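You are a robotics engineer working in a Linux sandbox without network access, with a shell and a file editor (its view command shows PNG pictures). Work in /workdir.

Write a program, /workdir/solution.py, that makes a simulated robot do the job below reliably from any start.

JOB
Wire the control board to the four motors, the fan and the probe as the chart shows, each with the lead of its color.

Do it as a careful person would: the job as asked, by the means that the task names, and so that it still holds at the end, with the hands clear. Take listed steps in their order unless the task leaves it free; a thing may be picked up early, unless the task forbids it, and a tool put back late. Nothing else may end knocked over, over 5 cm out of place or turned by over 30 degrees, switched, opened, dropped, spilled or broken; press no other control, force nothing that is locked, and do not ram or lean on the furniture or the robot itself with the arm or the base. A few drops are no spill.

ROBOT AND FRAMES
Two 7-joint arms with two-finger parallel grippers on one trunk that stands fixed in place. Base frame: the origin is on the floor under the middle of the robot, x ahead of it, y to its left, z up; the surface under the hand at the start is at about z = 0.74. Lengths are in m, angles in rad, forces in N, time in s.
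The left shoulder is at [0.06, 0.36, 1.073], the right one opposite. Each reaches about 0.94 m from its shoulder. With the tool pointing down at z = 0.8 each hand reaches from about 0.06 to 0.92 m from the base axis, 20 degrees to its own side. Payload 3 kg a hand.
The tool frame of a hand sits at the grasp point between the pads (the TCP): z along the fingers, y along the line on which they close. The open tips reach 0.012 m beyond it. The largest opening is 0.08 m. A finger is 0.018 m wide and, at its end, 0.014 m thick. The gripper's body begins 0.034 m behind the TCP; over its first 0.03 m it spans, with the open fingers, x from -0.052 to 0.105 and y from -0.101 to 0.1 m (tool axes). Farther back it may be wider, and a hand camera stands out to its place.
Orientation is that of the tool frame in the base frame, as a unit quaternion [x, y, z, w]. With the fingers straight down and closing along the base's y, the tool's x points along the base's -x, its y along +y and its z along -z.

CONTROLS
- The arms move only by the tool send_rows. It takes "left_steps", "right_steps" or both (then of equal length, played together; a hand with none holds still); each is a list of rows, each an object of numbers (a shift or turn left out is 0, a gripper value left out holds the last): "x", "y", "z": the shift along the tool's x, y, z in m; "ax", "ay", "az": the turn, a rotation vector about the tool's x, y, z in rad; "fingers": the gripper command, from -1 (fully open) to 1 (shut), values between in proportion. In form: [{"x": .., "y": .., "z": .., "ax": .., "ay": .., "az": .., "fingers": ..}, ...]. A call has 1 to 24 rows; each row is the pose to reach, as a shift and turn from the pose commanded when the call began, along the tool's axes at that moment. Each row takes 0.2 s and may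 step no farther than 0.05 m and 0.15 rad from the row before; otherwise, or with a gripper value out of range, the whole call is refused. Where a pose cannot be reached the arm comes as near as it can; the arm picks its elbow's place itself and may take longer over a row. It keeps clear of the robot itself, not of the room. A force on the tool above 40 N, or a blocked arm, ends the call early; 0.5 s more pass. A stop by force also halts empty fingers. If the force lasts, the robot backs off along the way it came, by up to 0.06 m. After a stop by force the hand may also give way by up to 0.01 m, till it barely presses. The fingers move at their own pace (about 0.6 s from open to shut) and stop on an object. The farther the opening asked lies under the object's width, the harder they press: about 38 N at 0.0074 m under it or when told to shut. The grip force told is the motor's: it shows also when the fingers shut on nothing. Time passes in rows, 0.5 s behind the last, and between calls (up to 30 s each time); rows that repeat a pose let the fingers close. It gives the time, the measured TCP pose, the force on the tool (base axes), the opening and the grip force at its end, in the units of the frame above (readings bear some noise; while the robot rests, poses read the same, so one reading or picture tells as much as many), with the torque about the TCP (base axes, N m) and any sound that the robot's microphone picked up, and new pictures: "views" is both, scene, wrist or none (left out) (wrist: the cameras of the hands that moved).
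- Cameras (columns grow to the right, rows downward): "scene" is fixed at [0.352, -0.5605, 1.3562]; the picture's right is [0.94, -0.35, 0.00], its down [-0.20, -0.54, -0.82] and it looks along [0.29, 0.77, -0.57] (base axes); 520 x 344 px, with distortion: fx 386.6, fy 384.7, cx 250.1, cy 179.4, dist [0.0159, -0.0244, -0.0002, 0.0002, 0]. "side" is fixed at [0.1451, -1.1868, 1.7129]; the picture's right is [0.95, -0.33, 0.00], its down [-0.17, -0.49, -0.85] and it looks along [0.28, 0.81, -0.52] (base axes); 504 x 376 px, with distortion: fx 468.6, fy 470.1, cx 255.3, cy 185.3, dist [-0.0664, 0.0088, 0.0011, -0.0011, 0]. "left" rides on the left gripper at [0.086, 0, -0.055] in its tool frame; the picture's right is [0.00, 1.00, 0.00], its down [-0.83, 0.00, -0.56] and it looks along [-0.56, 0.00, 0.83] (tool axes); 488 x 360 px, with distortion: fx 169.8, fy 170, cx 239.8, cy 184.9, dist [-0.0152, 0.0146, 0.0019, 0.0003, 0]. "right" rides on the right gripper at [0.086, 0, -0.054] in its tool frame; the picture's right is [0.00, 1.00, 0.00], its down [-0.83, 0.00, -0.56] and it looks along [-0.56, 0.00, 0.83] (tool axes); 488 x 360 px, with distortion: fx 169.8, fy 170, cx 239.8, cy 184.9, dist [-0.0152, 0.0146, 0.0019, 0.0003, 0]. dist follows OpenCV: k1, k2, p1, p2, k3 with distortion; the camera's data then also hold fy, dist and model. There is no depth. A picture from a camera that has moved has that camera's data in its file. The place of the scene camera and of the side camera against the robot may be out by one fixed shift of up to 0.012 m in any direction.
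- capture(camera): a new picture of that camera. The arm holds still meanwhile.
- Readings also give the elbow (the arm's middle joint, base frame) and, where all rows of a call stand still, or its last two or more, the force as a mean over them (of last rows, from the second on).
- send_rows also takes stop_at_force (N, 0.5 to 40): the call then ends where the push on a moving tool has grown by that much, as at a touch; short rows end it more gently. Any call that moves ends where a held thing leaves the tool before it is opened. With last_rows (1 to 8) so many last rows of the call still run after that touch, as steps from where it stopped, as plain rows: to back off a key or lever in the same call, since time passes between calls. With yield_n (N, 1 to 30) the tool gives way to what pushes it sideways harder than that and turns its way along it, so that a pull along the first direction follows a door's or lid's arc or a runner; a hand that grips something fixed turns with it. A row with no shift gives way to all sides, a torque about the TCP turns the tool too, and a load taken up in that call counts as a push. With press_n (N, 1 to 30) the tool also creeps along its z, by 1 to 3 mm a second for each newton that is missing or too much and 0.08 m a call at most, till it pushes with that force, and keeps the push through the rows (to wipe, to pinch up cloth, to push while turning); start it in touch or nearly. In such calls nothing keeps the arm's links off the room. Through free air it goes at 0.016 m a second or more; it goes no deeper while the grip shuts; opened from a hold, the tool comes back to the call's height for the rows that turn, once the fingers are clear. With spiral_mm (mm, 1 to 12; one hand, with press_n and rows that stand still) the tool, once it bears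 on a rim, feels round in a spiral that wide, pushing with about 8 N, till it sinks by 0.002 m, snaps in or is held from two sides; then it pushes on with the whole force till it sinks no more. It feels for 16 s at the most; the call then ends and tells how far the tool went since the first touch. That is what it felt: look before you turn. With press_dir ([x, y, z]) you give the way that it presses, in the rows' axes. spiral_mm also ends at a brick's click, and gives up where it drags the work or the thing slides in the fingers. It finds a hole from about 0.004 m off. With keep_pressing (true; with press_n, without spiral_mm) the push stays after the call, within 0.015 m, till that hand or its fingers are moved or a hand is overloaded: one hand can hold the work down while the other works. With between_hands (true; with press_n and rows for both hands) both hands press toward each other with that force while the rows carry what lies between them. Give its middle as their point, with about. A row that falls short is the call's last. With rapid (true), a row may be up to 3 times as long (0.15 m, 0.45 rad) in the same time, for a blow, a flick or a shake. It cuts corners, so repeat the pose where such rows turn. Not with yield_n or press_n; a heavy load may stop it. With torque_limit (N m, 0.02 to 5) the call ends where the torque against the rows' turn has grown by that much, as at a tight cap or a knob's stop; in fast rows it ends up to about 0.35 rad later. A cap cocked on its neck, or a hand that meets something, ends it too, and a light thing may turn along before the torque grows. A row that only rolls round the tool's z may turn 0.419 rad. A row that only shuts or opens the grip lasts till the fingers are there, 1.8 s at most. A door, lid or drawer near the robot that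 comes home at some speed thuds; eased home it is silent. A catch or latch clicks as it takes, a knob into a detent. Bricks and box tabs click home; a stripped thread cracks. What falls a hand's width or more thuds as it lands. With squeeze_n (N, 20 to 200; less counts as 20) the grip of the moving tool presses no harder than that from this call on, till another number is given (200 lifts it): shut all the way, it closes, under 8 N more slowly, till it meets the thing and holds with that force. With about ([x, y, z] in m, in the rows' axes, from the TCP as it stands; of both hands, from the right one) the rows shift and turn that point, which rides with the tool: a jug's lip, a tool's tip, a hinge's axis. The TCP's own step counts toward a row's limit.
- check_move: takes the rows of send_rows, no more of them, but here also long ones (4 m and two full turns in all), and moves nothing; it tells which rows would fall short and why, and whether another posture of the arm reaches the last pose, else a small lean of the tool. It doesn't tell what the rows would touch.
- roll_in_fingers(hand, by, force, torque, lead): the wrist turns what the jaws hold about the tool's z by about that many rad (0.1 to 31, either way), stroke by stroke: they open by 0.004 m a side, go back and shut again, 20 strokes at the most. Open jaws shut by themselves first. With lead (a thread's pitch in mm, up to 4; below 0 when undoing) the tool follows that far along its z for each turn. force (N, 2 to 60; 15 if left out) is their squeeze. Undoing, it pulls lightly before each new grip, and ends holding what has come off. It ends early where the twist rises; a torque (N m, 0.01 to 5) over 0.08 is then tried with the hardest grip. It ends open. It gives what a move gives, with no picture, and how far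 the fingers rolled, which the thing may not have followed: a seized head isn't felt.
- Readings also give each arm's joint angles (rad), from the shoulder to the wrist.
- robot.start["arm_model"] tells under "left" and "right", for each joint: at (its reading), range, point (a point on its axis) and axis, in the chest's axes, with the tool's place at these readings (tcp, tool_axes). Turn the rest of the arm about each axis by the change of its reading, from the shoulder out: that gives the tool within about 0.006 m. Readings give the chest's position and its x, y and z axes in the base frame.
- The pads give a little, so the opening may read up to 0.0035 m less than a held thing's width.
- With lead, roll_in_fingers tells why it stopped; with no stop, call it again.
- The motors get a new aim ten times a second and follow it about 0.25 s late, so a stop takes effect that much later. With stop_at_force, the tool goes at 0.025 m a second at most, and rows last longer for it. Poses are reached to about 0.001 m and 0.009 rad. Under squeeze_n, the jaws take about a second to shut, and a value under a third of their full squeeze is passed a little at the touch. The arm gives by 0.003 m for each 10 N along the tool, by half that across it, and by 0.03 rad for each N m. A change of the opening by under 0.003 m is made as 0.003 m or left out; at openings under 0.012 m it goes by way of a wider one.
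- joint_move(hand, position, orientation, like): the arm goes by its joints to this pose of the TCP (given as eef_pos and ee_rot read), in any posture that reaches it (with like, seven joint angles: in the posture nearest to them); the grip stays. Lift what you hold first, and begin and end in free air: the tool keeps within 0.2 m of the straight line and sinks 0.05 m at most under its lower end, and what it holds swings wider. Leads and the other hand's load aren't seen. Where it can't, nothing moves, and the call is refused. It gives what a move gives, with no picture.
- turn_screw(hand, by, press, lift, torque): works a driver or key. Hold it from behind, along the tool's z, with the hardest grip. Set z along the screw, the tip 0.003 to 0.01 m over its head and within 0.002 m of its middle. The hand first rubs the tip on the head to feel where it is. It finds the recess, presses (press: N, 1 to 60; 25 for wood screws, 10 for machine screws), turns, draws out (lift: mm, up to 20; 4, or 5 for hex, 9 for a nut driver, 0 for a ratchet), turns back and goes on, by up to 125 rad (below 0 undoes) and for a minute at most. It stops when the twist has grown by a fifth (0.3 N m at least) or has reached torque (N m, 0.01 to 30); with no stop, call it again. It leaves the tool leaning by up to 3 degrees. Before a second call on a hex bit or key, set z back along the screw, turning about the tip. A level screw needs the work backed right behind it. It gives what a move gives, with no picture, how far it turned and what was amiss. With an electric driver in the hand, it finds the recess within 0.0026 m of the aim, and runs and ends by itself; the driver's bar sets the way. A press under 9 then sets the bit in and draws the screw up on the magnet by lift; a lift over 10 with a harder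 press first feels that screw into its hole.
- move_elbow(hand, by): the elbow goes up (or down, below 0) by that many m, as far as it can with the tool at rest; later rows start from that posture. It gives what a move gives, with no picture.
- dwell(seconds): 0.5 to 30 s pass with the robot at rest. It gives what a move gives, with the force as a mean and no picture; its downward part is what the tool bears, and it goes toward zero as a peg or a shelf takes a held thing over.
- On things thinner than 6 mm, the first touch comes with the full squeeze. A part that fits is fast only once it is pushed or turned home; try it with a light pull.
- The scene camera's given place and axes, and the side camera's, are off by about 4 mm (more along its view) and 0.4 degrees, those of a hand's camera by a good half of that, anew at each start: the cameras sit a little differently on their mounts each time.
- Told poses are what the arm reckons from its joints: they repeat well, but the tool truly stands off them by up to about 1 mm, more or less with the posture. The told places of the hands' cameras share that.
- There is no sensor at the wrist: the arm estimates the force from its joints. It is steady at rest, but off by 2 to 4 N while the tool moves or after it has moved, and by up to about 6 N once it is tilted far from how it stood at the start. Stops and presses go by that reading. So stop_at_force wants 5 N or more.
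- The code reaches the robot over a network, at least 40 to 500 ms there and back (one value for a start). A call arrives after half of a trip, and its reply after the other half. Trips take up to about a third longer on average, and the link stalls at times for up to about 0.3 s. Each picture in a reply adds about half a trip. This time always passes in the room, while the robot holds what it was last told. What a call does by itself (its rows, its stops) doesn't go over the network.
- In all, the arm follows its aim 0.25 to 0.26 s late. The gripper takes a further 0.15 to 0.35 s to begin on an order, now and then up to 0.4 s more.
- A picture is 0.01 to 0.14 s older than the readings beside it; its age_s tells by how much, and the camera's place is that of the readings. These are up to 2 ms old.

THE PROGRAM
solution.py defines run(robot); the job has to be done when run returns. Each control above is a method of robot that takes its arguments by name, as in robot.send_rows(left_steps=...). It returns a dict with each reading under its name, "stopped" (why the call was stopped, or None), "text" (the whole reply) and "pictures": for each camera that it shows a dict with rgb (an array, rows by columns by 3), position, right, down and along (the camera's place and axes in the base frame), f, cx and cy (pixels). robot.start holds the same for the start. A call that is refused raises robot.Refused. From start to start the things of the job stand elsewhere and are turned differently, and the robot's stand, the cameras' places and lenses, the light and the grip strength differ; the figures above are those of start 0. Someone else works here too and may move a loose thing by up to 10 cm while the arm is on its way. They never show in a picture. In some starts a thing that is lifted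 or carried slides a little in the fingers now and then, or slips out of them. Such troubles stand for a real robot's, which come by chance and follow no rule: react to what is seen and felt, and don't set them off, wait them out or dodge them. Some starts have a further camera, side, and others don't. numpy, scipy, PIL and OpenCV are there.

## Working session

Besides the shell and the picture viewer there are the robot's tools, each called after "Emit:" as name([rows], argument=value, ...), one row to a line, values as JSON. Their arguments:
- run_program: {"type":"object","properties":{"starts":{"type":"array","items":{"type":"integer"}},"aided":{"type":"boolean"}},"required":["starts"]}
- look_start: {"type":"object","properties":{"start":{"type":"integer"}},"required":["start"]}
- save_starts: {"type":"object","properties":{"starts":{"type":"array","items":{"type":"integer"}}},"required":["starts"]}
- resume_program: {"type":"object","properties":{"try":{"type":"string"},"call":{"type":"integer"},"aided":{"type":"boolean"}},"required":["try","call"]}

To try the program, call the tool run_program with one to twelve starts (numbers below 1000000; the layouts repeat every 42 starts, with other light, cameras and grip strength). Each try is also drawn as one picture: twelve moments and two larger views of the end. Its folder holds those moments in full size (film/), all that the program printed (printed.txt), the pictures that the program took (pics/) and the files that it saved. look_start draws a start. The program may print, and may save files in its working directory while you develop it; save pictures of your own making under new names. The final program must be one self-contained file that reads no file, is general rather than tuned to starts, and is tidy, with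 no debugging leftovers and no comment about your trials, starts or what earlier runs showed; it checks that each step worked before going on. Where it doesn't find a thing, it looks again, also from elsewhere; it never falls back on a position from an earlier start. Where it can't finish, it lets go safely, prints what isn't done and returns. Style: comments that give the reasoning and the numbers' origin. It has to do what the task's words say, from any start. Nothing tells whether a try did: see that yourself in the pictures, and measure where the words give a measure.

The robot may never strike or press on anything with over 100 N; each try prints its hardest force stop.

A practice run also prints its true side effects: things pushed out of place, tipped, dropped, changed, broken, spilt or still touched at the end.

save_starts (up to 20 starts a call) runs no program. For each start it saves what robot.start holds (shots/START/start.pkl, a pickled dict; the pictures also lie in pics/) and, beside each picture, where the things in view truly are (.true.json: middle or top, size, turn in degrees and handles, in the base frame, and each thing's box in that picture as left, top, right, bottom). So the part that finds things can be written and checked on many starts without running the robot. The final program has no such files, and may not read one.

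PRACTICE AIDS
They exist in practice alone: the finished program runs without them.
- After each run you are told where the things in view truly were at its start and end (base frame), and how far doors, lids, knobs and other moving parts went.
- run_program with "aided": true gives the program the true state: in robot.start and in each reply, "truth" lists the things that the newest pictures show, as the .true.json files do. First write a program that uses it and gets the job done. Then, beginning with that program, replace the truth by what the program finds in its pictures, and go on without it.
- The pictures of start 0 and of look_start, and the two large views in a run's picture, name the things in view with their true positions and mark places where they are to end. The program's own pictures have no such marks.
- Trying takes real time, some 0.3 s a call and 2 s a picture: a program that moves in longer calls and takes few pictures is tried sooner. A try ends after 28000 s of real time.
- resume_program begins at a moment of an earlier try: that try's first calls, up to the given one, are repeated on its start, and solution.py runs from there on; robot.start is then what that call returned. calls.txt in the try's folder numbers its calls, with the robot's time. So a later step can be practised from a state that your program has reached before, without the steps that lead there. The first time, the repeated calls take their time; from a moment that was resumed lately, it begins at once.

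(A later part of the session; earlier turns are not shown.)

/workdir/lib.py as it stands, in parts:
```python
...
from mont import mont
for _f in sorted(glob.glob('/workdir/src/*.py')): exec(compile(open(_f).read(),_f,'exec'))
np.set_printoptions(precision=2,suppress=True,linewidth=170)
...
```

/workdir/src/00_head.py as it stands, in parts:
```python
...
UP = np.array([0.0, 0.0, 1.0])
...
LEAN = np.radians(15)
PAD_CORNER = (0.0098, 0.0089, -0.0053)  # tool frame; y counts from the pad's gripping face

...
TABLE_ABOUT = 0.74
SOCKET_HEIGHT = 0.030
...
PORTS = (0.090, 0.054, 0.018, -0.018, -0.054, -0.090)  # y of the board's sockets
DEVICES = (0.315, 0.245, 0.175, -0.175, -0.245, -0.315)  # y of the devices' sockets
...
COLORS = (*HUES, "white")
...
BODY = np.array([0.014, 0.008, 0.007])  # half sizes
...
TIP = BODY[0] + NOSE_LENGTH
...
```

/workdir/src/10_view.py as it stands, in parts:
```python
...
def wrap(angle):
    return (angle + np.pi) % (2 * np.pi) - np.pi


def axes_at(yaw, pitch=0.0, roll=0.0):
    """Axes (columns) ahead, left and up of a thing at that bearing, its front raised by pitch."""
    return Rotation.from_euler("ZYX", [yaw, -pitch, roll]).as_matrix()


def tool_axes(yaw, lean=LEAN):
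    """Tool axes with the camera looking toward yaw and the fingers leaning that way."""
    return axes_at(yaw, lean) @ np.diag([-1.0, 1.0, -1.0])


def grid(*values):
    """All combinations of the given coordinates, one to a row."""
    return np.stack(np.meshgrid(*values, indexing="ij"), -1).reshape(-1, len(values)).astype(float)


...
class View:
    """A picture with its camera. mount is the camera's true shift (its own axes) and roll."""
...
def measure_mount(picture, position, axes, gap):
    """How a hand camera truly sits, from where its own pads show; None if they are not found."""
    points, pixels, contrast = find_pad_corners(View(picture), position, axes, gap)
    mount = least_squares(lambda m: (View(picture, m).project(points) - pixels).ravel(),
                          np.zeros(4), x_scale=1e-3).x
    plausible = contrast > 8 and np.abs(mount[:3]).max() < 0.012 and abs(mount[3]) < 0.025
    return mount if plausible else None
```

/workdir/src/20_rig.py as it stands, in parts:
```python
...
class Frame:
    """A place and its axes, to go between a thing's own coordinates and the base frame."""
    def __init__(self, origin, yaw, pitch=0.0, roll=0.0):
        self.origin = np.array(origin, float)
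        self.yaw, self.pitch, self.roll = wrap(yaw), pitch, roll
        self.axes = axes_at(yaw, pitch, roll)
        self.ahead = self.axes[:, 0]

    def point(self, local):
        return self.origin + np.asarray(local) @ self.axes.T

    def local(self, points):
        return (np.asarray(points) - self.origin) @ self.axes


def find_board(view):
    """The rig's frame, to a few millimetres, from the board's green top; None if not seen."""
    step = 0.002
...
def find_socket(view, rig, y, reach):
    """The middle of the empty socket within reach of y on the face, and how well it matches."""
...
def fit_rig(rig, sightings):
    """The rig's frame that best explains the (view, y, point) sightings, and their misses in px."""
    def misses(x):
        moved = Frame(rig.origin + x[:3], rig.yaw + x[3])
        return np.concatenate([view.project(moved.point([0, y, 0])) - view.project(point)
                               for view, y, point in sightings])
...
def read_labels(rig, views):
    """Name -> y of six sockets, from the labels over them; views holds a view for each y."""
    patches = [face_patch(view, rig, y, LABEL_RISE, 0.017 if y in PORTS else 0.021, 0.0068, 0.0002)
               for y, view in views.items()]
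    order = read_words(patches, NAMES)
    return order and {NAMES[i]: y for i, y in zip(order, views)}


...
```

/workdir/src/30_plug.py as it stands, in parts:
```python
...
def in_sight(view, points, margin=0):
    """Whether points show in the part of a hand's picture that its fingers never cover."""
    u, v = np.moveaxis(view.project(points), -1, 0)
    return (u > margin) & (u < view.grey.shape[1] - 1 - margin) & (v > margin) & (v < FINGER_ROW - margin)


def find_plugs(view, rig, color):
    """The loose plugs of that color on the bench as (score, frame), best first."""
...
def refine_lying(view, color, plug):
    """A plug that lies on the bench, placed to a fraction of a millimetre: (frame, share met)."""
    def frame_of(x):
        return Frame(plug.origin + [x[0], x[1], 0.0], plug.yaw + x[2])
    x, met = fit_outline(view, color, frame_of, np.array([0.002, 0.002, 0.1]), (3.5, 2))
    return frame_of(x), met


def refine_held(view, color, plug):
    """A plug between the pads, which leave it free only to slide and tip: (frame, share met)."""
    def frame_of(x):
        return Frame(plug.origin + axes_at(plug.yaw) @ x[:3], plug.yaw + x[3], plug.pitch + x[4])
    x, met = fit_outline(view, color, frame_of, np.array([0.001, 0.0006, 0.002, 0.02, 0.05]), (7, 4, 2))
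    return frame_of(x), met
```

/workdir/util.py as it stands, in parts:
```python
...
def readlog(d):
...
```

```bash
cd /workdir; cat > src/40_arm.py <<'E'


# ----------------------------------------------------------------------------------------- arms
class Snag(Exception):
    """A step did not work out."""


class Arm:
    """One arm with its camera. A hand's pose is a Frame at the TCP whose x points the way the
    camera looks and whose pitch is the fingers' lean."""

    TOOL = np.diag([-1.0, 1.0, -1.0])  # the tool's axes in that frame

    def __init__(self, robot, name, side):
        self.robot, self.name, self.side = robot, name, side
        self.shoulder = np.add(robot.start["chest position"], [0.06, side * 0.36, 0.0])
        self.rest = Frame([0.45, 0.05 + side * 0.48, 0.98], 0.0, LEAN)
        self.mounts = []
        self.note(robot.start)
        self.aim = self.pose

    def note(self, reply):
        self.reply = reply
        axes = Rotation.from_quat(reply[self.name + "_ee_rot"]).as_matrix() @ self.TOOL
        yaw, pitch, roll = Rotation.from_matrix(axes).as_euler("ZYX")
        self.pose = Frame(reply[self.name + "_eef_pos"], yaw, -pitch, roll)
        self.gap = reply[self.name + "_finger_gap"]
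        picture = reply.get("pictures", {}).get(self.name)
        if picture and self.gap > 0.078 and len(self.mounts) < 7:
            mount = measure_mount(picture, self.pose.origin, axes @ self.TOOL, self.gap)
            if mount is not None:
                self.mounts.append(mount)

    def view(self, picture=None, table_rgb=None):
        mount = np.median(self.mounts, axis=0) if self.mounts else np.zeros(4)
        return View(picture or self.reply["pictures"][self.name], mount, table_rgb)

    def spare_reach(self, pose):
        """How much farther the arm could stretch. The lengths are those of the arm's model: the
        wrist lies 0.207 m behind the TCP and 0.088 m aside, at most 0.712 m from the shoulder."""
        up = pose.axes[:, 2]
        out = pose.origin + 0.207 * up - self.shoulder
        return 0.712 - np.hypot(out @ up, np.linalg.norm(np.cross(out, up)) - 0.088)

    def move(self, *poses, step=0.045, gap=None, settle=0, **options):
        """Go through the poses, step metres to a row. False if the move was stopped."""
        path, last = [], self.aim
        for pose in poses:
            a, b = (np.r_[p.origin, p.yaw, p.pitch, p.roll] for p in (last, pose))
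            count = max(np.linalg.norm((b - a)[:3]) / step, np.abs(b - a)[3:].sum() / 0.14, 1)
            path += [Frame(x[:3], *x[3:]) for x in np.linspace(a, b, int(np.ceil(count)) + 1)[1:]]
            last = pose
        path += [last] * settle
        views = options.pop("views", "none")
        for first in range(0, len(path), 24):
            part, tool = path[first:first + 24], self.aim.axes @ self.TOOL
            rows = []
            for pose in part:
                turn = Rotation.from_matrix(tool.T @ pose.axes @ self.TOOL).as_rotvec()
                values = np.r_[(pose.origin - self.aim.origin) @ tool, turn]
                rows.append(dict(zip(("x", "y", "z", "ax", "ay", "az"), map(float, values))))
                if gap is not None:
                    rows[-1]["fingers"] = float(1 - 2 * gap / WIDE_OPEN)
            self.note(self.robot.send_rows(**{self.name + "_steps": rows}, **options,
                                           views=views if first + 24 >= len(path) else "none"))
            self.aim = self.pose if "now the measured one" in self.reply["text"] else part[-1]
            trace_move(self, part[-1])
            if self.reply["stopped"]:
                return False
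        return True

    def reach(self, *poses, **options):
        """A move that has to arrive."""
        if not self.move(*poses, **options):
            raise Snag(f"the {self.name} hand was stopped")
        if np.linalg.norm(self.pose.origin - poses[-1].origin) > 0.006:
            raise Snag(f"the {self.name} hand fell short")

    def travel(self, pose, **options):
        """Take the empty hand somewhere, never crossing lower than where it begins or ends."""
        here = self.aim
        rise = max(TABLE_ABOUT + HOVER - here.origin[2], 0.0)
        self.reach(*([here.shifted(rise * UP)] if rise > 0.01 else []), pose, **options)

    def look(self, pose, gap=WIDE_OPEN):
        self.travel(pose, gap=gap, settle=2, views="wrist")
        return self.view()

    def set_gap(self, gap):
        self.move(self.aim, gap=gap, settle=1)
E
python - <<'E'
import re
s=open('/workdir/src/20_rig.py').read()
s=s.replace('''    def local(self, points):
        return (np.asarray(points) - self.origin) @ self.axes
''','''    def local(self, points):
        return (np.asarray(points) - self.origin) @ self.axes

    def shifted(self, by):
        return Frame(self.origin + by, self.yaw, self.pitch, self.roll)
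''')
open('/workdir/src/20_rig.py','w').write(s)
s=open('/workdir/src/10_view.py').read()
a=s.index('def tool_axes'); b=s.index('def grid(')
open('/workdir/src/10_view.py','w').write(s[:a]+s[b:])
s=open('/workdir/src/00_head.py').read()
s=s.replace('''PAD_CORNER =''','''WIDE_OPEN = 0.08
HOVER = 0.088  # TCP over the bench: the fingers clear seated plugs, the hand's body clears the rig
PAD_CORNER =''')
open('/workdir/src/00_head.py','w').write(s)
E
cat > src/50_job.py <<'E'


# -------------------------------------------------------------------------------------- the job
class Job:
    def __init__(self, robot):
        self.left, self.right = self.arms = Arm(robot, "left", 1), Arm(robot, "right", -1)
        self.rig = None
        self.wanted = {}  # a socket's y -> the color of its lead
        self.seated = set()
        self.seen = {color: [] for color in COLORS}  # where loose plugs lay when last in view

    def take(self, arm):
        """Clear the bench for one arm."""
        for other in self.arms:
            if other is not arm and np.linalg.norm(other.aim.origin - other.rest.origin) > 0.02:
                other.travel(other.rest)
        return arm

    def best_arm(self, *poses):
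        """The arm that reaches all the poses most easily, or None."""
        def spare(arm):
            return min(arm.spare_reach(pose) for pose in poses)
        able = [arm for arm in self.arms if spare(arm) > 0]
        return max(able, key=lambda arm: min(spare(arm), 0.03) + 0.01 * np.linalg.norm(arm.aim.origin - arm.rest.origin), default=None)

    def pose(self, x, y, height, lean=LEAN):
        """A hand's pose that faces the rig, in the rig's x and y, that high over the bench."""
        return Frame(self.rig.point([x, y, height - SOCKET_HEIGHT]), self.rig.yaw, lean)

    def look(self, pose):
        while (arm := self.best_arm(pose)) is None:
            pose = pose.shifted([-0.02, 0, 0])
        return self.take(arm).look(pose)

    def find_rig(self):
        for arm in self.arms:
            arm.look(arm.rest.shifted([0.05, 0, 0]))
        for x, y, z in ((0.62, 0.16, 0.97), (0.55, 0.3, 1.0), (0.55, -0.1, 1.0), (0.5, 0.1, 1.08)):
            self.rig = find_board(self.look(Frame([x, y, z], 0.0, np.radians(25))))
            if self.rig:
                return
        raise Snag("the board was not found")

    def face_views(self, back=0.02, height=0.085):
        views = {}
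        for group in (DEVICES[:3], PORTS, DEVICES[3:]):
            view = self.look(self.pose(-back, np.mean(group), height))
            views.update({y: view for y in group})
        return views

    def read_sockets(self):
        views = self.face_views()
        for ys, reach in ((PORTS[2:4], 0.012), (PORTS, 0.008), (PORTS + DEVICES, 0.006)):
            found = [(views[y], y, *find_socket(views[y], self.rig, y, reach)) for y in ys]
            self.rig, misses = fit_rig(self.rig, [f[:3] for f in found if f[3] > 0.4])
        trace("rig", self.rig.origin * 1000, self.rig.yaw, misses.max())
        return [read_labels(self.rig, {y: views[y] for y in ys}) for ys in (PORTS, DEVICES)]

    def read_chart(self):
        table_rgb = self.left.view().table_rgb
        for x, y, height in ((0.0, -0.02, 0.25), (-0.03, -0.02, 0.26), (0.02, 0.0, 0.24), (0.0, -0.05, 0.26)):
            view = self.look(self.pose(x, y, height, np.radians(42)))
            view.table_rgb = table_rgb
            rows = read_chart(view)
            if rows:
                return rows
        raise Snag("the chart could not be read")

    def open_sockets(self, color):
        return sorted(y for y, c in self.wanted.items() if c == color and y not in self.seated)

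    def scan(self, x, y, height=0.19):
        view = self.look(self.pose(x, y, height))
        for color in COLORS:
            missing = len(self.open_sockets(color))
            found = [plug for score, plug in find_plugs(view, self.rig, color) if score > 0.62] if missing else []
            kept = [plug for plug in self.seen[color] if not in_sight(view, plug.origin, 40)
                    and all(np.linalg.norm(plug.origin - new.origin) > 0.03 for new in found)]
            self.seen[color] = (found + kept)[:missing]
        trace("scan", {c: [np.r_[self.rig.local(p.origin)[:2] * 1000, np.degrees(p.yaw)].round().astype(int).tolist() for p in ps] for c, ps in self.seen.items() if self.open_sockets(c)})
        return view

    def grasp_pose(self, plug):
        return Frame(plug.point([-0.0035, 0, 0.011]), plug.yaw, LEAN)

    def socket_pose(self, y):
        return self.grasp_pose(Frame(self.rig.point([-BODY[0] + 0.008, y, 0]), self.rig.yaw))

    def pick(self, arm, color, plug):
        for _ in range(3):
            view = arm.look(self.grasp_pose(plug).shifted(0.07 * UP), gap=0.028)
            found = [p for s, p in find_plugs(view, self.rig, color) if s > 0.5]
            if not found:
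                raise Snag("the plug is gone")
            old, plug = plug, min(found, key=lambda p: np.linalg.norm(p.origin - plug.origin))
            if np.linalg.norm(plug.origin - old.origin) < 0.02 and abs(wrap(plug.yaw - old.yaw)) < 0.3:
                break
        plug, met = refine_lying(view, color, plug)
        trace("lying", color, self.rig.local(plug.origin) * 1000, np.degrees(plug.yaw), met)
        grasp = self.grasp_pose(plug)
        arm.reach(grasp.shifted(0.025 * UP), step=0.025)
        arm.reach(grasp, step=0.005, stop_at_force=10)
        arm.set_gap(0)
        trace("gap", arm.gap)
        if not 0.0143 < arm.gap < 0.0165:
            raise Snag("bad grip")
        return plug

    def insert(self, arm, color, plug, y):
        offset = arm.aim.local(plug.origin) * [1, 0, 1]

        def hand(depth, rise, lean=LEAN):
            return Frame(self.rig.point([depth - TIP, y, rise]) - axes_at(self.rig.yaw, lean) @ offset, self.rig.yaw, lean)

        arm.reach(arm.aim.shifted(0.048 * UP), hand(-0.06, 0.025), hand(-0.02, 0.025), step=0.02)
        for attempt in range(3):
            arm.reach(hand(-0.02, -0.005), step=0.012, settle=2, views="wrist")
            view = arm.view()
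            held, met = refine_held(view, color, Frame(arm.pose.point(offset), arm.pose.yaw))
            socket, match = find_socket(view, self.rig, y, 0.004)
            trace("held", (arm.pose.local(held.origin) - offset) * 1000, np.degrees([held.yaw, held.pitch]), met, "socket", (self.rig.local(socket) - [0, y, 0]) * 1000, match)
            if met < 0.6:
                raise Snag("the plug has slipped")
            if match < 0.6:
                socket = self.rig.point([0, y, 0])
            entry = arm.pose.shifted(socket - held.point([TIP, 0, 0]))
            arm.reach(entry.shifted(-0.012 * self.rig.ahead), entry.shifted(-0.004 * self.rig.ahead), step=0.006)
            snapped = False
            for force in (16, 32):
                arm.move(entry.shifted(0.019 * self.rig.ahead), step=0.0015, stop_at_force=force)
                snapped = "snap" in arm.reply["text"]
                depth = (arm.pose.origin - entry.origin) @ self.rig.axes
                trace("push", force, snapped, depth * 1000)
                if snapped or depth[0] < 0.002:
                    break
            if snapped:
                arm.set_gap(0.023)
                arm.reach(arm.aim.shifted(0.045 * UP), step=0.015)
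                self.seated.add(y)
                return
            arm.reach(arm.aim.shifted(-0.015 * self.rig.ahead), step=0.005)
        raise Snag("the plug does not go in")

    def put_down(self, arm, x, y):
        target = self.pose(x, y, 0.019)
        arm.reach(Frame(np.r_[arm.aim.origin[:2], target.origin[2] + 0.047], arm.aim.yaw, LEAN), target.shifted(0.047 * UP), target.shifted(0.02 * UP), step=0.02)
        arm.move(target, step=0.005, stop_at_force=8)
        arm.set_gap(0.028)

    def connect(self, color):
        if self.seen[color]:
            x, y, _ = self.rig.local(np.mean([p.origin for p in self.seen[color]], axis=0))
            self.scan(min(x - 0.04, -0.1), y)
        for x, y in grid([-0.15, -0.27], [0.3, 0, -0.3]):
            if not self.seen[color]:
                self.scan(x, y)
        plugs, sockets = self.seen[color], self.open_sockets(color)
        if not plugs:
            raise Snag("not found")
        pairs = [(plug, y) for plug in plugs for y in sockets]
        if len(plugs) == 2:
            left = np.cross(UP, plugs[0].ahead + plugs[1].ahead)
            pairs = list(zip(sorted(plugs, key=lambda p: p.origin @ left), sockets))
            ways = [side * (y - self.rig.local(p.origin)[1]) for side, (p, y) in zip((-1, 1), pairs)]
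            pairs = [pairs[int(np.argmin([w if w > -0.02 else 1 for w in ways]))]]
        plug, y = pairs[0]
        arm = self.best_arm(self.grasp_pose(plug), self.socket_pose(y))
        trace("CONNECT", color, y, arm and arm.name)
        if arm:
            held = self.pick(self.take(arm), color, plug)
            try:
                self.insert(arm, color, held, y)
                self.seen[color].remove(plug)
            except Snag:
                if 0.005 < arm.gap < 0.02:
                    self.put_down(arm, -0.12, y)
                raise
        else:
            arm = self.best_arm(self.grasp_pose(plug))
            self.pick(self.take(arm), color, plug)
            self.put_down(arm, -0.11, np.clip(y, -0.1 - self.rig.origin[1], 0.1 - self.rig.origin[1]))

    def run(self):
        self.find_rig()
        rows = self.read_chart()
        ports, devices = self.read_sockets()
        for port, color, device in rows:
            self.wanted[ports[port]] = self.wanted[devices[device]] = color
        for y in (-0.3, 0, 0.3):
            self.scan(-0.17, y)
        failures = dict.fromkeys(COLORS, 0)
        while True:
            todo = [c for c in COLORS if self.open_sockets(c) and failures[c] < 3]
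            if not todo:
                break
            color = min(todo, key=lambda c: (failures[c] // 2, len(self.open_sockets(c)), -max([p.origin[0] for p in self.seen[c]], default=0)))
            try:
                self.connect(color)
            except Snag as snag:
                trace("SNAG", color, snag)
                failures[color] += 1
                for arm in self.arms:
                    if arm.gap < 0.022:
                        arm.set_gap(0.028)
        self.face_views()
        self.take(None)
        print("RESULT", len(self.seated), failures, self.left.reply["time"])


def run(robot):
    Job(robot).run()
E
cat > devlog.py <<'E'


# ---- development wrapper (not part of the final program)
import pickle as _pk
np.set_printoptions(precision=1, suppress=True, linewidth=200)
def trace(*a):
    if a[0] != 'patches': print(*[round(float(x), 4 if abs(x) < 0.1 else 2) if isinstance(x, (float, np.floating)) else x for x in a])
def trace_move(arm, goal):
    e = [l[:230] for l in arm.reply['text'].split('\n') if l and not l.startswith(('left_', 'right_', 'chest', 'time', 'left joints', 'right joints', 'stops so far'))]
    miss = (arm.pose.origin - goal.origin) * 1000
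    if e or np.linalg.norm(miss) > 3: print('    ', arm.name, miss, arm.reply[arm.name + '_force'], arm.gap, e)
class _Log:
    def __init__(s, r):
        s._r = r; s.start = r.start; s.Refused = r.Refused; s.n = 0; s.f = open('log.pkl', 'wb'); s._put('start', {}, r.start)
    def _put(s, name, kw, o):
        d = dict(o); d['pictures'] = {c: dict(p, rgb=cv2.imencode('.png', p['rgb'])[1]) for c, p in o.get('pictures', {}).items()}
        _pk.dump((s.n, name, kw, d), s.f); s.f.flush()
    def __getattr__(s, name):
        def call(**kw):
            o = getattr(s._r, name)(**kw); s.n += 1; s._put(name, kw, o); return o
        return call
_run = run
def run(robot):
    import builtins, traceback
    lg = _Log(robot); out = open('trace.txt', 'w')
    globals()['print'] = lambda *a: builtins.print(f'[{lg.n}]', *a, file=out, flush=True)
    try:
        _run(lg)
    except Exception:
        builtins.print(traceback.format_exc(), file=out, flush=True)
E
cat > build.py <<'E'
import sys,glob,re
s=''.join(open(f).read() for f in sorted(glob.glob('/workdir/src/*.py')))
if 'final' in sys.argv: s=re.sub(r'^ *trace(_move)?\(.*\n','',s,flags=re.M)
else: s+=open('/workdir/devlog.py').read()
compile(s,'solution.py','exec'); open('/workdir/solution.py','w').write(s); print(len(s.split('\n')),'lines')
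E
python build.py
```

```text
827 lines
```

Emit:
run_program(starts=[0,1,7,10])

```text
start 0: the program ran to its end; ended at 89 s after 42 calls; force stops 0; side effects: none; picture: runs/007_start0/film.png
truly, at the start (base frame, m): red lead middle [0.51, 0.367, 0.743]; red plug middle [0.639, 0.369, 0.747], turned -76.0 degrees; red plug middle [0.625, 0.427, 0.747], turned -76.0 degrees; yellow lead middle [0.472, 0.539, 0.742]; yellow plug middle [0.594, 0.495, 0.747], turned -96.0 degrees; yellow plug middle [0.6, 0.555, 0.747], turned -96.0 degrees; green lead middle [0.516, 0.151, 0.743]; green plug middle [0.641, 0.186, 0.747], turned -61.0 degrees; green plug middle [0.612, 0.239, 0.747], turned -61.0 degrees; blue lead middle [0.582, 0.196, 0.748]; blue plug middle [0.702, 0.161, 0.747], turned -114.0 degrees; blue plug middle [0.677, 0.106, 0.747], turned -114.0 degrees; orange lead middle [0.544, -0.172, 0.743]; orange plug middle [0.666, -0.129, 0.747], turned -84.0 degrees; orange plug middle [0.672, -0.189, 0.747], turned -84.0 degrees; white lead middle [0.479, 0.049, 0.744]
truly, at the end (base frame, m): red lead middle [0.51, 0.367, 0.743]; red plug middle [0.639, 0.369, 0.747], turned -76.0 degrees; red plug middle [0.625, 0.427, 0.747], turned -76.0 degrees; yellow lead middle [0.472, 0.539, 0.742]; yellow plug middle [0.594, 0.495, 0.747], turned -96.0 degrees; yellow plug middle [0.6, 0.555, 0.747], turned -96.0 degrees; green lead middle [0.516, 0.151, 0.743]; green plug middle [0.641, 0.187, 0.747], turned -60.0 degrees; green plug middle [0.612, 0.239, 0.747], turned -61.0 degrees; blue lead middle [0.541, 0.17, 0.747]; blue plug middle [0.635, 0.154, 0.749], turned -115.0 degrees; blue plug middle [0.677, 0.107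, 0.747], turned -106.0 degrees; orange lead middle [0.544, -0.172, 0.743]; orange plug middle [0.666, -0.129, 0.747], turned -84.0 degrees; orange plug middle [0.672, -0.189, 0.747], turned -84.0 degrees; white lead middle [0.479, 0.049, 0.744]

start 1: the program ran to its end; ended at 111 s after 44 calls; force stops 0; side effects: none; picture: runs/007_start1/film.png
truly, at the start (base frame, m): red lead middle [0.601, 0.488, 0.743]; red plug middle [0.714, 0.425, 0.747], turned -106.0 degrees; red plug middle [0.731, 0.483, 0.747], turned -106.0 degrees; yellow lead middle [0.554, 0.671, 0.743]; yellow plug middle [0.631, 0.566, 0.747], turned -130.0 degrees; yellow plug middle [0.67, 0.612, 0.747], turned -130.0 degrees; green lead middle [0.614, 0.335, 0.743]; green plug middle [0.736, 0.291, 0.747], turned -96.0 degrees; green plug middle [0.743, 0.351, 0.747], turned -96.0 degrees; blue lead middle [0.604, 0.2, 0.743]; blue plug middle [0.733, 0.213, 0.747], turned -97.0 degrees; blue plug middle [0.725, 0.154, 0.747], turned -98.0 degrees; orange lead middle [0.584, -0.138, 0.743]; orange plug middle [0.696, -0.073, 0.747], turned -73.0 degrees; orange plug middle [0.713, -0.13, 0.747], turned -73.0 degrees; white lead middle [0.542, 0.046, 0.743]
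truly, at the end (base frame, m): red lead middle [0.601, 0.488, 0.743]; red plug middle [0.714, 0.425, 0.747], turned -106.0 degrees; red plug middle [0.731, 0.483, 0.747], turned -106.0 degrees; yellow lead middle [0.554, 0.671, 0.743]; yellow plug middle [0.631, 0.566, 0.747], turned -130.0 degrees; yellow plug middle [0.67, 0.612, 0.747], turned -130.0 degrees; green lead middle [0.592, 0.304, 0.744]; green plug middle [0.69, 0.23, 0.747], turned -103.0 degrees; green plug middle [0.744, 0.352, 0.747], turned -81.0 degrees; blue lead middle [0.604, 0.2, 0.743]; blue plug middle [0.733, 0.213, 0.747], turned -97.0 degrees; blue plug middle [0.725, 0.154, 0.747], turned -98.0 degrees; orange lead middle [0.584, -0.138, 0.743]; orange plug middle [0.696, -0.073, 0.747], turned -73.0 degrees; orange plug middle [0.713, -0.13, 0.747], turned -73.0 degrees; white lead middle [0.542, 0.046, 0.743]

start 7: the program ran to its end; ended at 117 s after 54 calls; force stops 0; side effects: none; picture: runs/007_start7/film.png
truly, at the start (base frame, m): red lead middle [0.508, 0.295, 0.741]; red plug middle [0.623, 0.272, 0.747], turned -86.0 degrees; red plug middle [0.645, 0.319, 0.747], turned -86.0 degrees; yellow lead middle [0.578, 0.47, 0.743]; yellow plug middle [0.704, 0.498, 0.747], turned -64.0 degrees; yellow plug middle [0.678, 0.552, 0.747], turned -64.0 degrees; green lead middle [0.587, 0.197, 0.743]; green plug middle [0.717, 0.196, 0.747], turned -80.0 degrees; green plug middle [0.702, 0.255, 0.747], turned -78.0 degrees; blue lead middle [0.591, 0.083, 0.743]; blue plug middle [0.743, 0.106, 0.747], turned -91.0 degrees; blue plug middle [0.687, 0.054, 0.747], turned -82.0 degrees; orange lead middle [0.615, -0.141, 0.743]; orange plug middle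 [0.744, -0.135, 0.747], turned -101.0 degrees; orange plug middle [0.733, -0.194, 0.747], turned -101.0 degrees; white lead middle [0.588, -0.012, 0.744]
truly, at the end (base frame, m): red lead middle [0.508, 0.295, 0.741]; red plug middle [0.623, 0.272, 0.747], turned -86.0 degrees; red plug middle [0.645, 0.319, 0.747], turned -86.0 degrees; yellow lead middle [0.578, 0.47, 0.743]; yellow plug middle [0.704, 0.498, 0.747], turned -64.0 degrees; yellow plug middle [0.678, 0.552, 0.747], turned -64.0 degrees; green lead middle [0.586, 0.197, 0.743]; green plug middle [0.717, 0.196, 0.747], turned -80.0 degrees; green plug middle [0.702, 0.255, 0.747], turned -78.0 degrees; blue lead middle [0.591, 0.084, 0.743]; blue plug middle [0.744, 0.125, 0.747], turned -77.0 degrees; blue plug middle [0.688, 0.053, 0.747], turned -82.0 degrees; orange lead middle [0.605, -0.02, 0.745]; orange plug middle [0.689, 0.134, 0.747], turned -46.0 degrees; orange plug middle [0.725, -0.167, 0.747], turned -139.0 degrees; white lead middle [0.588, -0.012, 0.744]

start 10: the program ran to its end; ended at 144 s after 55 calls; force stops 0; side effects: none; picture: runs/007_start10/film.png
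truly, at the start (base frame, m): red lead middle [0.546, 0.407, 0.744]; red plug middle [0.67, 0.37, 0.747], turned -95.0 degrees; red plug middle [0.676, 0.431, 0.747], turned -95.0 degrees; yellow lead middle [0.504, 0.49, 0.744]; yellow plug middle [0.632, 0.507, 0.747], turned -68.0 degrees; yellow plug middle [0.613, 0.564, 0.747], turned -70.0 degrees; green lead middle [0.507, 0.229, 0.744]; green plug middle [0.624, 0.173, 0.747], turned -102.0 degrees; green plug middle [0.637, 0.232, 0.747], turned -103.0 degrees; blue lead middle [0.593, 0.258, 0.743]; blue plug middle [0.719, 0.227, 0.747], turned -117.0 degrees; blue plug middle [0.692, 0.173, 0.747], turned -117.0 degrees; orange lead middle [0.588, -0.211, 0.743]; orange plug middle [0.703, -0.15, 0.747], turned -75.0 degrees; orange plug middle [0.718, -0.208, 0.747], turned -75.0 degrees; white lead middle [0.594, -0.048, 0.743]
truly, at the end (base frame, m): red lead middle [0.546, 0.407, 0.744]; red plug middle [0.67, 0.37, 0.747], turned -95.0 degrees; red plug middle [0.676, 0.431, 0.747], turned -95.0 degrees; yellow lead middle [0.504, 0.49, 0.744]; yellow plug middle [0.632, 0.507, 0.747], turned -68.0 degrees; yellow plug middle [0.613, 0.564, 0.747], turned -70.0 degrees; green lead middle [0.508, 0.218, 0.743]; green plug middle [0.624, 0.173, 0.747], turned -102.0 degrees; green plug middle [0.632, 0.192, 0.747], turned -114.0 degrees; blue lead middle [0.567, 0.14, 0.744]; blue plug middle [0.722, 0.231, 0.747], turned -70.0 degrees; blue plug middle [0.64, 0.001, 0.747], turned -127.0 degrees; orange lead middle [0.588, -0.211, 0.743]; orange plug middle [0.703, -0.15, 0.747], turned -74.0 degrees; orange plug middle [0.718, -0.208, 0.747], turned -75.0 degrees; white lead middle [0.56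, -0.058, 0.743]
```

```bash
cd /workdir; for s in 0 1 7 10; do echo == $s; grep -v "scan\|read" runs/007_start$s/trace.txt | cut -c1-260; done
```

```text
== 0
[8] rig [758.3 179.5 770. ] -0.0008 0.18
[12] CONNECT blue -0.018 left
[13] lying blue [-61.3 -17.3 -23. ] -24.9 0.89
[16] gap 0.015
[18] held [-0.1 -0.2 -0.1] [-0.8 -0.6] 0.78 socket [-0.  0.  0.] 0.81
[20]      left [-14.5  -0.2  -0.6] [0.8, -0.3, 1.8] 0.015 ["stopped in row 10 (left hand): the force on the tool changed by as much as was asked; the commanded pose now lies on the row's line, as far along as the tool got"]
[20] push 16 False [ 4.5 -0.2 -0.6]
[21]      left [-14.5  -0.1  -0.6] [0.5, -2.3, 0.3] 0.015 []
[21] push 32 False [ 4.5 -0.1 -0.6]
[22]      left [-15.    0.4   0.1] [2.4, -0.8, 2.7] 0.015 []
[23]      left [-14.8   0.2  -0.1] [-0.1, -0.9, 4.9] 0.015 []
[23] SNAG blue the left hand fell short
[24]      left [-14.8   0.1  -0.1] [-0.1, 0.2, 1.0] 0.0282 []
[25]      left [-14.4   0.4   0.4] [0.3, 0.0, 1.0] 0.0797 []
[25] SNAG blue the left hand fell short
[26]      left [-14.5   0.2   0.1] [3.3, 0.1, 2.1] 0.0797 []
[26] SNAG orange the left hand fell short
[27]      left [-14.4   0.3   0.1] [3.2, 0.2, 2.0] 0.0797 []
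[27] SNAG orange the left hand fell short
[28]      left [-14.8   0.4  -0.2] [-0.3, 0.7, 2.3] 0.0797 []
[28] SNAG green the left hand fell short
[29]      left [-14.8   0.5  -0.2] [-0.3, 0.7, 2.4] 0.0797 []
[29] SNAG green the left hand fell short
[30]      left [-14.4   0.4   0.2] [1.6, 0.9, 2.4] 0.0797 []
[30] SNAG red the left hand fell short
[31]      left [-14.4   0.2   0.4] [1.6, 0.8, 2.3] 0.0797 []
[31] SNAG red the left hand fell short
[32]      left [-15.    0.    0.1] [1.3, 1.0, 0.6] 0.0797 []
[32] SNAG white the left hand fell short
[33]      left [-14.9   0.2   0.2] [1.3, 1.0, 0.7] 0.0797 []
[33] SNAG white the left hand fell short
[34]      left [-14.6   0.8  -0. ] [-0.4, 0.3, 2.4] 0.0797 []
[34] SNAG yellow the left hand fell short
[35]      left [-14.6   0.4   0.1] [-0.4, 0.3, 2.5] 0.0797 []
[35] SNAG yellow the left hand fell short
[36]      left [-14.   -0.    0.1] [2.1, 1.7, 2.9] 0.0797 []
[36] SNAG blue the left hand fell short
[37]      left [-14.4  -0.1  -0. ] [-0.2, 1.1, 2.0] 0.0797 []
[37] SNAG orange the left hand fell short
[38]      left [-14.7   0.5   0.4] [2.3, -1.3, 3.1] 0.0797 []
[38] SNAG green the left hand fell short
[39]      left [-14.7   0.    0.5] [0.6, 1.1, 3.1] 0.0797 []
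[39] SNAG red the left hand fell short
[40]      left [-14.4   0.2  -0.1] [2.0, 0.3, 1.2] 0.0797 []
[40] SNAG white the left hand fell short
[41]      left [-15.1   0.6   0.3] [1.3, -1.4, 3.5] 0.0797 []
[41] SNAG yellow the left hand fell short
[42]      left [-15.2   0.4  -0. ] [0.9, -0.8, 2.8] 0.0797 []
Traceback (most recent call last):
  File "solution.py", line 824, in run
    _run(lg)
    ~~~~^^^^
  File "solution.py", line 796, in run
    Job(robot).run()
    ~~~~~~~~~~~~~~^^
  File "solution.py", line 790, in run
    self.face_views()
    ~~~~~~~~~~~~~~~^^
  File "solution.py", line 632, in face_views
    view = self.look(self.pose(-back, np.mean(group), height))
  File "solution.py", line 618, in look
    return self.take(arm).look(pose)
           ~~~~~~~~~~~~~~~~~~~^^^^^^
  File "solution.py", line 581, in look
    self.travel(pose, gap=gap, settle=2, views="wrist")
    ~~~~~~~~~~~^^^^^^^^^^^^^^^^^^^^^^^^^^^^^^^^^^^^^^^^
  File "solution.py", line 578, in travel
    self.reach(*([here.shifted(rise * UP)] if rise > 0.01 else []), pose, **options)
    ~~~~~~~~~~^^^^^^^^^^^^^^^^^^^^^^^^^^^^^^^^^^^^^^^^^^^^^^^^^^^^^^^^^^^^^^^^^^^^^^
  File "solution.py", line 572, in reach
    raise Snag(f"the {self.name} hand fell short")
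<run_path>.Snag: the left hand fell short

== 1
[9] rig [807.4 229.7 769.5] 0.0036 1.13
[14] CONNECT green 0.018 left
[15] lying green [-76.8  61.7 -23. ] -7.16 0.92
[18] gap 0.0151
[20] held [ 0.3 -0.4  0. ] [-0.4 -1.5] 0.78 socket [ 0.   0.  -0.2] 0.77
[22]      left [-13.7  -0.4   0.1] [1.0, -2.7, -0.6] 0.0151 ["stopped in row 11 (left hand): the force on the tool changed by as much as was asked; the commanded pose now lies on the row's line, as far along as the tool got"]
[22] push 16 False [ 5.3 -0.3  0.1]
[23]      left [-13.7  -0.4   0.1] [1.4, -2.8, -0.2] 0.0151 []
[23] push 32 False [ 5.3 -0.3  0.1]
[24]      left [-14.5   0.4  -0.1] [0.9, -1.9, -0.1] 0.0151 []
[25]      left [-14.6   0.6  -0.1] [2.4, -2.3, -0.3] 0.0151 []
[25] SNAG green the left hand fell short
[26]      left [-14.4   0.3   0.1] [0.9, -2.2, 0.6] 0.0281 []
[27]      left [-15.2  -0.2  -0.3] [2.2, -1.8, -0.7] 0.0801 []
[27] SNAG white the left hand fell short
[28]      left [-15.1   0.   -0.3] [2.2, -1.8, -0.7] 0.0801 []
[28] SNAG white the left hand fell short
[29]      left [-14.2  -0.2   0.5] [0.5, -2.1, -1.4] 0.0801 []
[29] SNAG green the left hand fell short
[30]      left [-14.6  -0.6   0. ] [1.9, -1.5, 0.7] 0.0801 []
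[30] SNAG blue the left hand fell short
[31]      left [-14.6  -0.2   0.1] [1.8, -1.4, 0.8] 0.0801 []
[31] SNAG blue the left hand fell short
[32]      left [-14.3   0.4   0.4] [0.5, -1.3, -0.8] 0.0801 []
[32] SNAG red the left hand fell short
[33]      left [-14.2   0.1   0.4] [0.5, -1.3, -0.8] 0.0801 []
[33] SNAG red the left hand fell short
[34]      left [-15.2   0.2  -0.7] [0.7, -2.1, -0.3] 0.0801 []
[34] SNAG orange the left hand fell short
[35]      left [-15.    0.4  -0.4] [0.8, -2.1, -0.2] 0.0801 []
[35] SNAG orange the left hand fell short
[36]      left [-14.5   0.5   0.2] [0.0, -1.9, -1.4] 0.0801 []
[36] SNAG yellow the left hand fell short
[37]      left [-14.3   0.1   0.2] [-0.1, -1.9, -1.4] 0.0801 []
[37] SNAG yellow the left hand fell short
[38]      left [-14.9  -0.1  -0.8] [1.3, -1.4, 0.0] 0.0801 []
[38] SNAG white the left hand fell short
[39]      left [-14.5  -0.4   0.4] [0.8, -2.4, -2.3] 0.0801 []
[39] SNAG green the left hand fell short
[40]      left [-14.2  -0.2  -0.1] [1.4, -0.8, -0.8] 0.0801 []
[40] SNAG blue the left hand fell short
[41]      left [-14.5   0.1   0.3] [0.8, -0.3, -0.6] 0.0801 []
[41] SNAG red the left hand fell short
[42]      left [-15.    0.2  -0.6] [0.6, -1.4, 0.1] 0.0801 []
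[42] SNAG orange the left hand fell short
[43]      left [-14.1   0.1   0.3] [1.1, -2.8, -1.6] 0.0801 []
[43] SNAG yellow the left hand fell short
[44]      left [-14.5  -0.3   0.2] [0.8, -1.2, -0.5] 0.0801 []
Traceback (most recent call last):
  File "solution.py", line 824, in run
    _run(lg)
    ~~~~^^^^
  File "solution.py", line 796, in run
    Job(robot).run()
    ~~~~~~~~~~~~~~^^
  File "solution.py", line 790, in run
    self.face_views()
    ~~~~~~~~~~~~~~~^^
  File "solution.py", line 632, in face_views
    view = self.look(self.pose(-back, np.mean(group), height))
  File "solution.py", line 618, in look
    return self.take(arm).look(pose)
           ~~~~~~~~~~~~~~~~~~~^^^^^^
  File "solution.py", line 581, in look
    self.travel(pose, gap=gap, settle=2, views="wrist")
    ~~~~~~~~~~~^^^^^^^^^^^^^^^^^^^^^^^^^^^^^^^^^^^^^^^^
  File "solution.py", line 578, in travel
    self.reach(*([here.shifted(rise * UP)] if rise > 0.01 else []), pose, **options)
    ~~~~~~~~~~^^^^^^^^^^^^^^^^^^^^^^^^^^^^^^^^^^^^^^^^^^^^^^^^^^^^^^^^^^^^^^^^^^^^^^
  File "solution.py", line 572, in reach
    raise Snag(f"the {self.name} hand fell short")
<run_path>.Snag: the left hand fell short

== 7
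[9] rig [808.3 179.6 770.1] -0.0001 0.41
[15] CONNECT orange -0.054 None
[16] lying orange [ -68.2 -314.6  -23. ] -10.88 0.92
[19] gap 0.015
[23] CONNECT orange -0.054 left
[25] lying orange [-104.   -80.2  -23. ] 34.91 0.94
[28] gap 0.015
[30] held [ 0.4 -0.1 -0.6] [-0.1  0.4] 0.89 socket [-0.   0.  -0.4] 0.8
[32]      left [-13.6   0.1   0.5] [0.8, -0.8, -0.2] 0.015 ["stopped in row 11 (left hand): the force on the tool changed by as much as was asked; the commanded pose now lies on the row's line, as far along as the tool got"]
[32] push 16 False [5.4 0.1 0.5]
[33]      left [-13.7   0.2   0.3] [0.2, -0.7, 0.0] 0.015 []
[33] push 32 False [5.3 0.2 0.3]
[34]      left [-13.5   0.2  -0.2] [0.8, -0.2, 0.0] 0.015 []
[35]      left [-13.9   0.1   0.2] [0.5, -1.5, 0.0] 0.015 []
[35] SNAG orange the left hand fell short
[36]      left [-14.    0.1   0.2] [0.4, -1.6, 0.2] 0.0279 []
[37]      left [-14.8  -0.6  -0.1] [1.5, -0.5, 0.5] 0.0796 []
[37] SNAG blue the left hand fell short
[38]      left [-14.7  -0.5  -0.2] [1.6, -0.6, 0.3] 0.0796 []
[38] SNAG blue the left hand fell short
[39]      left [-14.4   0.1   0. ] [0.3, -1.2, -0.1] 0.0796 []
[39] SNAG orange the left hand fell short
[40]      left [-14.4  -0.3  -0.3] [1.3, -1.3, 0.0] 0.0796 []
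[40] SNAG white the left hand fell short
[41]      left [-14.4  -0.4  -0.3] [1.3, -1.3, -0.1] 0.0796 []
[41] SNAG white the left hand fell short
[42]      left [-14.    0.    0.4] [0.7, -0.5, -0.4] 0.0796 []
[42] SNAG green the left hand fell short
[43]      left [-14.   -0.5   0.2] [0.8, -0.6, -0.3] 0.0796 []
[43] SNAG green the left hand fell short
[44]      left [-14.   -0.1   0.1] [0.3, 0.1, 0.0] 0.0796 []
[44] SNAG yellow the left hand fell short
[45]      left [-14.1   0.1  -0.1] [0.4, 0.1, 0.0] 0.0796 []
[45] SNAG yellow the left hand fell short
[46]      left [-14.3   0.    0.6] [1.4, -0.9, 0.5] 0.0796 []
[46] SNAG red the left hand fell short
[47]      left [-14.3   0.1   0.5] [1.4, -0.9, 0.6] 0.0796 []
[47] SNAG red the left hand fell short
[48]      left [-14.3  -0.5   0.1] [-0.2, -1.1, -1.1] 0.0796 []
[48] SNAG blue the left hand fell short
[49]      left [-14.   -0.3   0.1] [-0.5, -1.2, 0.2] 0.0796 []
[49] SNAG orange the left hand fell short
[50]      left [-14.3  -0.3  -0.2] [0.4, -1.2, 0.8] 0.0796 []
[50] SNAG white the left hand fell short
[51]      left [-14.3   0.    0.3] [1.1, 0.1, 0.0] 0.0796 []
[51] SNAG green the left hand fell short
[52]      left [-14.1   0.4   0. ] [1.6, -0.6, -0.5] 0.0796 []
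[52] SNAG yellow the left hand fell short
[53]      left [-14.3   0.    0.6] [1.1, -1.2, 0.7] 0.0796 []
[53] SNAG red the left hand fell short
[54]      left [-14.5  -0.    0.2] [-0.3, -1.1, -0.3] 0.0796 []
Traceback (most recent call last):
  File "solution.py", line 824, in run
    _run(lg)
    ~~~~^^^^
  File "solution.py", line 796, in run
    Job(robot).run()
    ~~~~~~~~~~~~~~^^
  File "solution.py", line 790, in run
    self.face_views()
    ~~~~~~~~~~~~~~~^^
  File "solution.py", line 632, in face_views
    view = self.look(self.pose(-back, np.mean(group), height))
  File "solution.py", line 618, in look
    return self.take(arm).look(pose)
           ~~~~~~~~~~~~~~~~~~~^^^^^^
  File "solution.py", line 581, in look
    self.travel(pose, gap=gap, settle=2, views="wrist")
    ~~~~~~~~~~~^^^^^^^^^^^^^^^^^^^^^^^^^^^^^^^^^^^^^^^^
  File "solution.py", line 578, in travel
    self.reach(*([here.shifted(rise * UP)] if rise > 0.01 else []), pose, **options)
    ~~~~~~~~~~^^^^^^^^^^^^^^^^^^^^^^^^^^^^^^^^^^^^^^^^^^^^^^^^^^^^^^^^^^^^^^^^^^^^^^
  File "solution.py", line 572, in reach
    raise Snag(f"the {self.name} hand fell short")
<run_path>.Snag: the left hand fell short

== 10
[8] rig [758.1 179.4 769.5] -0.0011 0.94
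[12] CONNECT white -0.32 right
[14] lying white [ -38.5 -238.4  -23. ] 8.84 0.89
[17] gap 0.0152
[19] held [-0.5  0.1  0.3] [-0.1  0.1] 0.94 socket [-0.   1.   0.4] 0.88
[21]      right [-13.   -0.2   0.4] [-3.1, 0.9, 2.0] 0.0152 ["stopped in row 12 (right hand): the force on the tool changed by as much as was asked; the commanded pose now lies on the row's line, as far along as the tool got"]
[21] push 16 False [ 6.  -0.2  0.4]
[22]      right [-13.   -0.2   0.4] [-2.1, 0.8, 2.7] 0.0152 []
[22] push 32 False [ 6.  -0.2  0.4]
[23]      right [-12.7  -0.3  -0.2] [-0.1, 0.6, 1.5] 0.0152 []
[24]      right [-13.7  -0.4   0.2] [-1.3, 0.9, 1.1] 0.0152 []
[24] SNAG white the right hand fell short
[25]      right [-13.7  -0.6   0. ] [-1.3, 0.9, 1.2] 0.0281 []
[26]      right [-13.2  -0.3  -0.1] [-1.1, 1.4, 0.8] 0.08 []
[26] SNAG white the right hand fell short
[27]      right [-13.5   0.   -0.1] [-0.7, 3.2, 1.0] 0.08 []
[27] SNAG blue the right hand fell short
[28] CONNECT blue -0.17 left
[29] lying blue [-70.3  -5.3 -23. ] -27.44 0.89
[32] gap 0.0152
[34] held [ 0.1 -0.4 -0. ] [-1.6 -0.3] 0.83 socket [-0.   0.2 -0.4] 0.89
[36]      left [-13.5  -0.7   0.2] [2.0, -0.2, -1.2] 0.0152 ["stopped in row 12 (left hand): the force on the tool changed by as much as was asked; the commanded pose now lies on the row's line, as far along as the tool got"]
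[36] push 16 False [ 5.5 -0.8  0.2]
[37]      left [-13.5  -0.8   0.2] [2.9, 0.0, -0.8] 0.0152 []
[37] push 32 False [ 5.5 -0.9  0.2]
[38]      left [-14.   -1.1   0.1] [0.3, -0.8, 0.0] 0.0152 []
[39]      left [-14.   -0.6  -0.3] [-0.5, -0.5, 1.2] 0.0152 []
[39] SNAG blue the left hand fell short
[40]      left [-14.1  -0.4  -0.5] [-0.4, -0.3, 1.0] 0.0281 []
[41]      left [-14.6  -0.5  -0.1] [0.4, 0.7, 1.0] 0.08 []
[41] SNAG orange the left hand fell short
[42]      left [-14.5  -0.3  -0.1] [0.4, 0.7, 0.9] 0.08 []
[42] SNAG orange the left hand fell short
[43]      left [-13.4  -0.1   0.2] [0.5, 0.1, 0.3] 0.08 []
[43] SNAG red the left hand fell short
[44]      left [-13.4  -0.3   0.2] [0.8, 0.2, 0.2] 0.08 []
[44] SNAG red the left hand fell short
[45]      left [-13.7  -0.1   0. ] [0.8, 0.3, 0.5] 0.08 []
[45] SNAG green the left hand fell short
[46]      left [-13.6   0.1  -0.1] [0.9, 0.7, 0.4] 0.08 []
[46] SNAG green the left hand fell short
[47]      left [-12.8  -0.2   0.5] [0.0, -0.3, 1.1] 0.08 []
[47] SNAG yellow the left hand fell short
[48]      left [-12.8  -0.4   0.6] [0.0, -0.4, 1.1] 0.08 []
[48] SNAG yellow the left hand fell short
[49]      left [-14.9  -1.3  -0.5] [1.1, 0.4, 1.1] 0.08 []
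[49] SNAG white the left hand fell short
[50]      left [-13.7  -0.6   0.4] [0.0, 0.6, -0.2] 0.08 []
[50] SNAG blue the left hand fell short
[51]      left [-15.1  -0.4  -0.9] [-1.0, 0.9, 0.3] 0.08 []
[51] SNAG orange the left hand fell short
[52]      left [-13.4  -0.2   0.5] [1.1, 1.3, 0.4] 0.08 []
[52] SNAG red the left hand fell short
[53]      left [-13.5  -0.8   0.1] [0.3, 0.2, 0.6] 0.08 []
[53] SNAG green the left hand fell short
[54]      left [-12.9  -0.2   0.7] [1.5, 0.1, 0.3] 0.08 []
[54] SNAG yellow the left hand fell short
[55]      left [-12.8  -0.9   0.5] [0.0, 0.9, 0.0] 0.08 []
Traceback (most recent call last):
  File "solution.py", line 824, in run
    _run(lg)
    ~~~~^^^^
  File "solution.py", line 796, in run
    Job(robot).run()
    ~~~~~~~~~~~~~~^^
  File "solution.py", line 790, in run
    self.face_views()
    ~~~~~~~~~~~~~~~^^
  File "solution.py", line 632, in face_views
    view = self.look(self.pose(-back, np.mean(group), height))
  File "solution.py", line 618, in look
    return self.take(arm).look(pose)
           ~~~~~~~~~~~~~~~~~~~^^^^^^
  File "solution.py", line 581, in look
    self.travel(pose, gap=gap, settle=2, views="wrist")
    ~~~~~~~~~~~^^^^^^^^^^^^^^^^^^^^^^^^^^^^^^^^^^^^^^^^
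  File "solution.py", line 578, in travel
    self.reach(*([here.shifted(rise * UP)] if rise > 0.01 else []), pose, **options)
    ~~~~~~~~~~^^^^^^^^^^^^^^^^^^^^^^^^^^^^^^^^^^^^^^^^^^^^^^^^^^^^^^^^^^^^^^^^^^^^^^
  File "solution.py", line 572, in reach
    raise Snag(f"the {self.name} hand fell short")
<run_path>.Snag: the left hand fell short
```

```bash
cd /workdir; grep -h -i "out of reach" runs/00[3-6]*/printed.txt runs/00[3-6]*/calls.txt | cut -c1-400 | head -3; python - <<'E'
from util import *
import glob
S=set()
for d in glob.glob('runs/006*'):
    for n,o in readlog(d).items():
        for l in o.get('text','').split('\n'):
            if 'reach' in l: S.add(l)
print(list(S)[:3])
s=open('/workdir/src/40_arm.py').read()
s=s.replace('''            self.aim = self.pose if "now the measured one" in self.reply["text"] else part[-1]
            trace_move(self, part[-1])
            if self.reply["stopped"]:
                return False
''','''            trace_move(self, part[-1])
            if self.reply["stopped"]:
                self.aim = self.pose
                return False
            # Rows count from the pose last commanded, which a stop sets to about where the tool
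            # is. Leaning toward the readings keeps their noise at those stops from adding up.
            asked, got = part[-1].numbers, self.pose.numbers
            free = np.abs(got - asked)[:3].max() < 0.003 and np.linalg.norm(self.force) < 6
            self.aim = Frame.of(asked + 0.3 * free * np.clip(got - asked, -0.01, 0.01))
''')
s=s.replace('''            a, b = (np.r_[p.origin, p.yaw, p.pitch, p.roll] for p in (last, pose))
''','''            a, b = last.numbers, pose.numbers
''').replace("Frame(x[:3], *x[3:]) for x in","Frame.of(x) for x in").replace('''_finger_gap"]
''','''_finger_gap"]
        self.force = np.array(reply[self.name + "_force"])
''')
open('/workdir/src/40_arm.py','w').write(s)
s=open('/workdir/src/20_rig.py').read()
s=s.replace('''        self.ahead = self.axes[:, 0]
''','''        self.ahead = self.axes[:, 0]
        self.numbers = np.r_[self.origin, self.yaw, pitch, roll]

    @classmethod
    def of(cls, numbers):
        return cls(numbers[:3], *numbers[3:])
''')
open('/workdir/src/20_rig.py','w').write(s)
s=open('/workdir/src/50_job.py').read()
s=s.replace("entry = arm.pose.shifted(","entry = arm.aim.shifted(")
open('/workdir/src/50_job.py','w').write(s)
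E
python build.py
```

```text
right hand out of reach, approached as far as the arm can: row 5 (row 5: the arm is stretched; short by 0.031 m and 0.0 rad)
[]
838 lines
```

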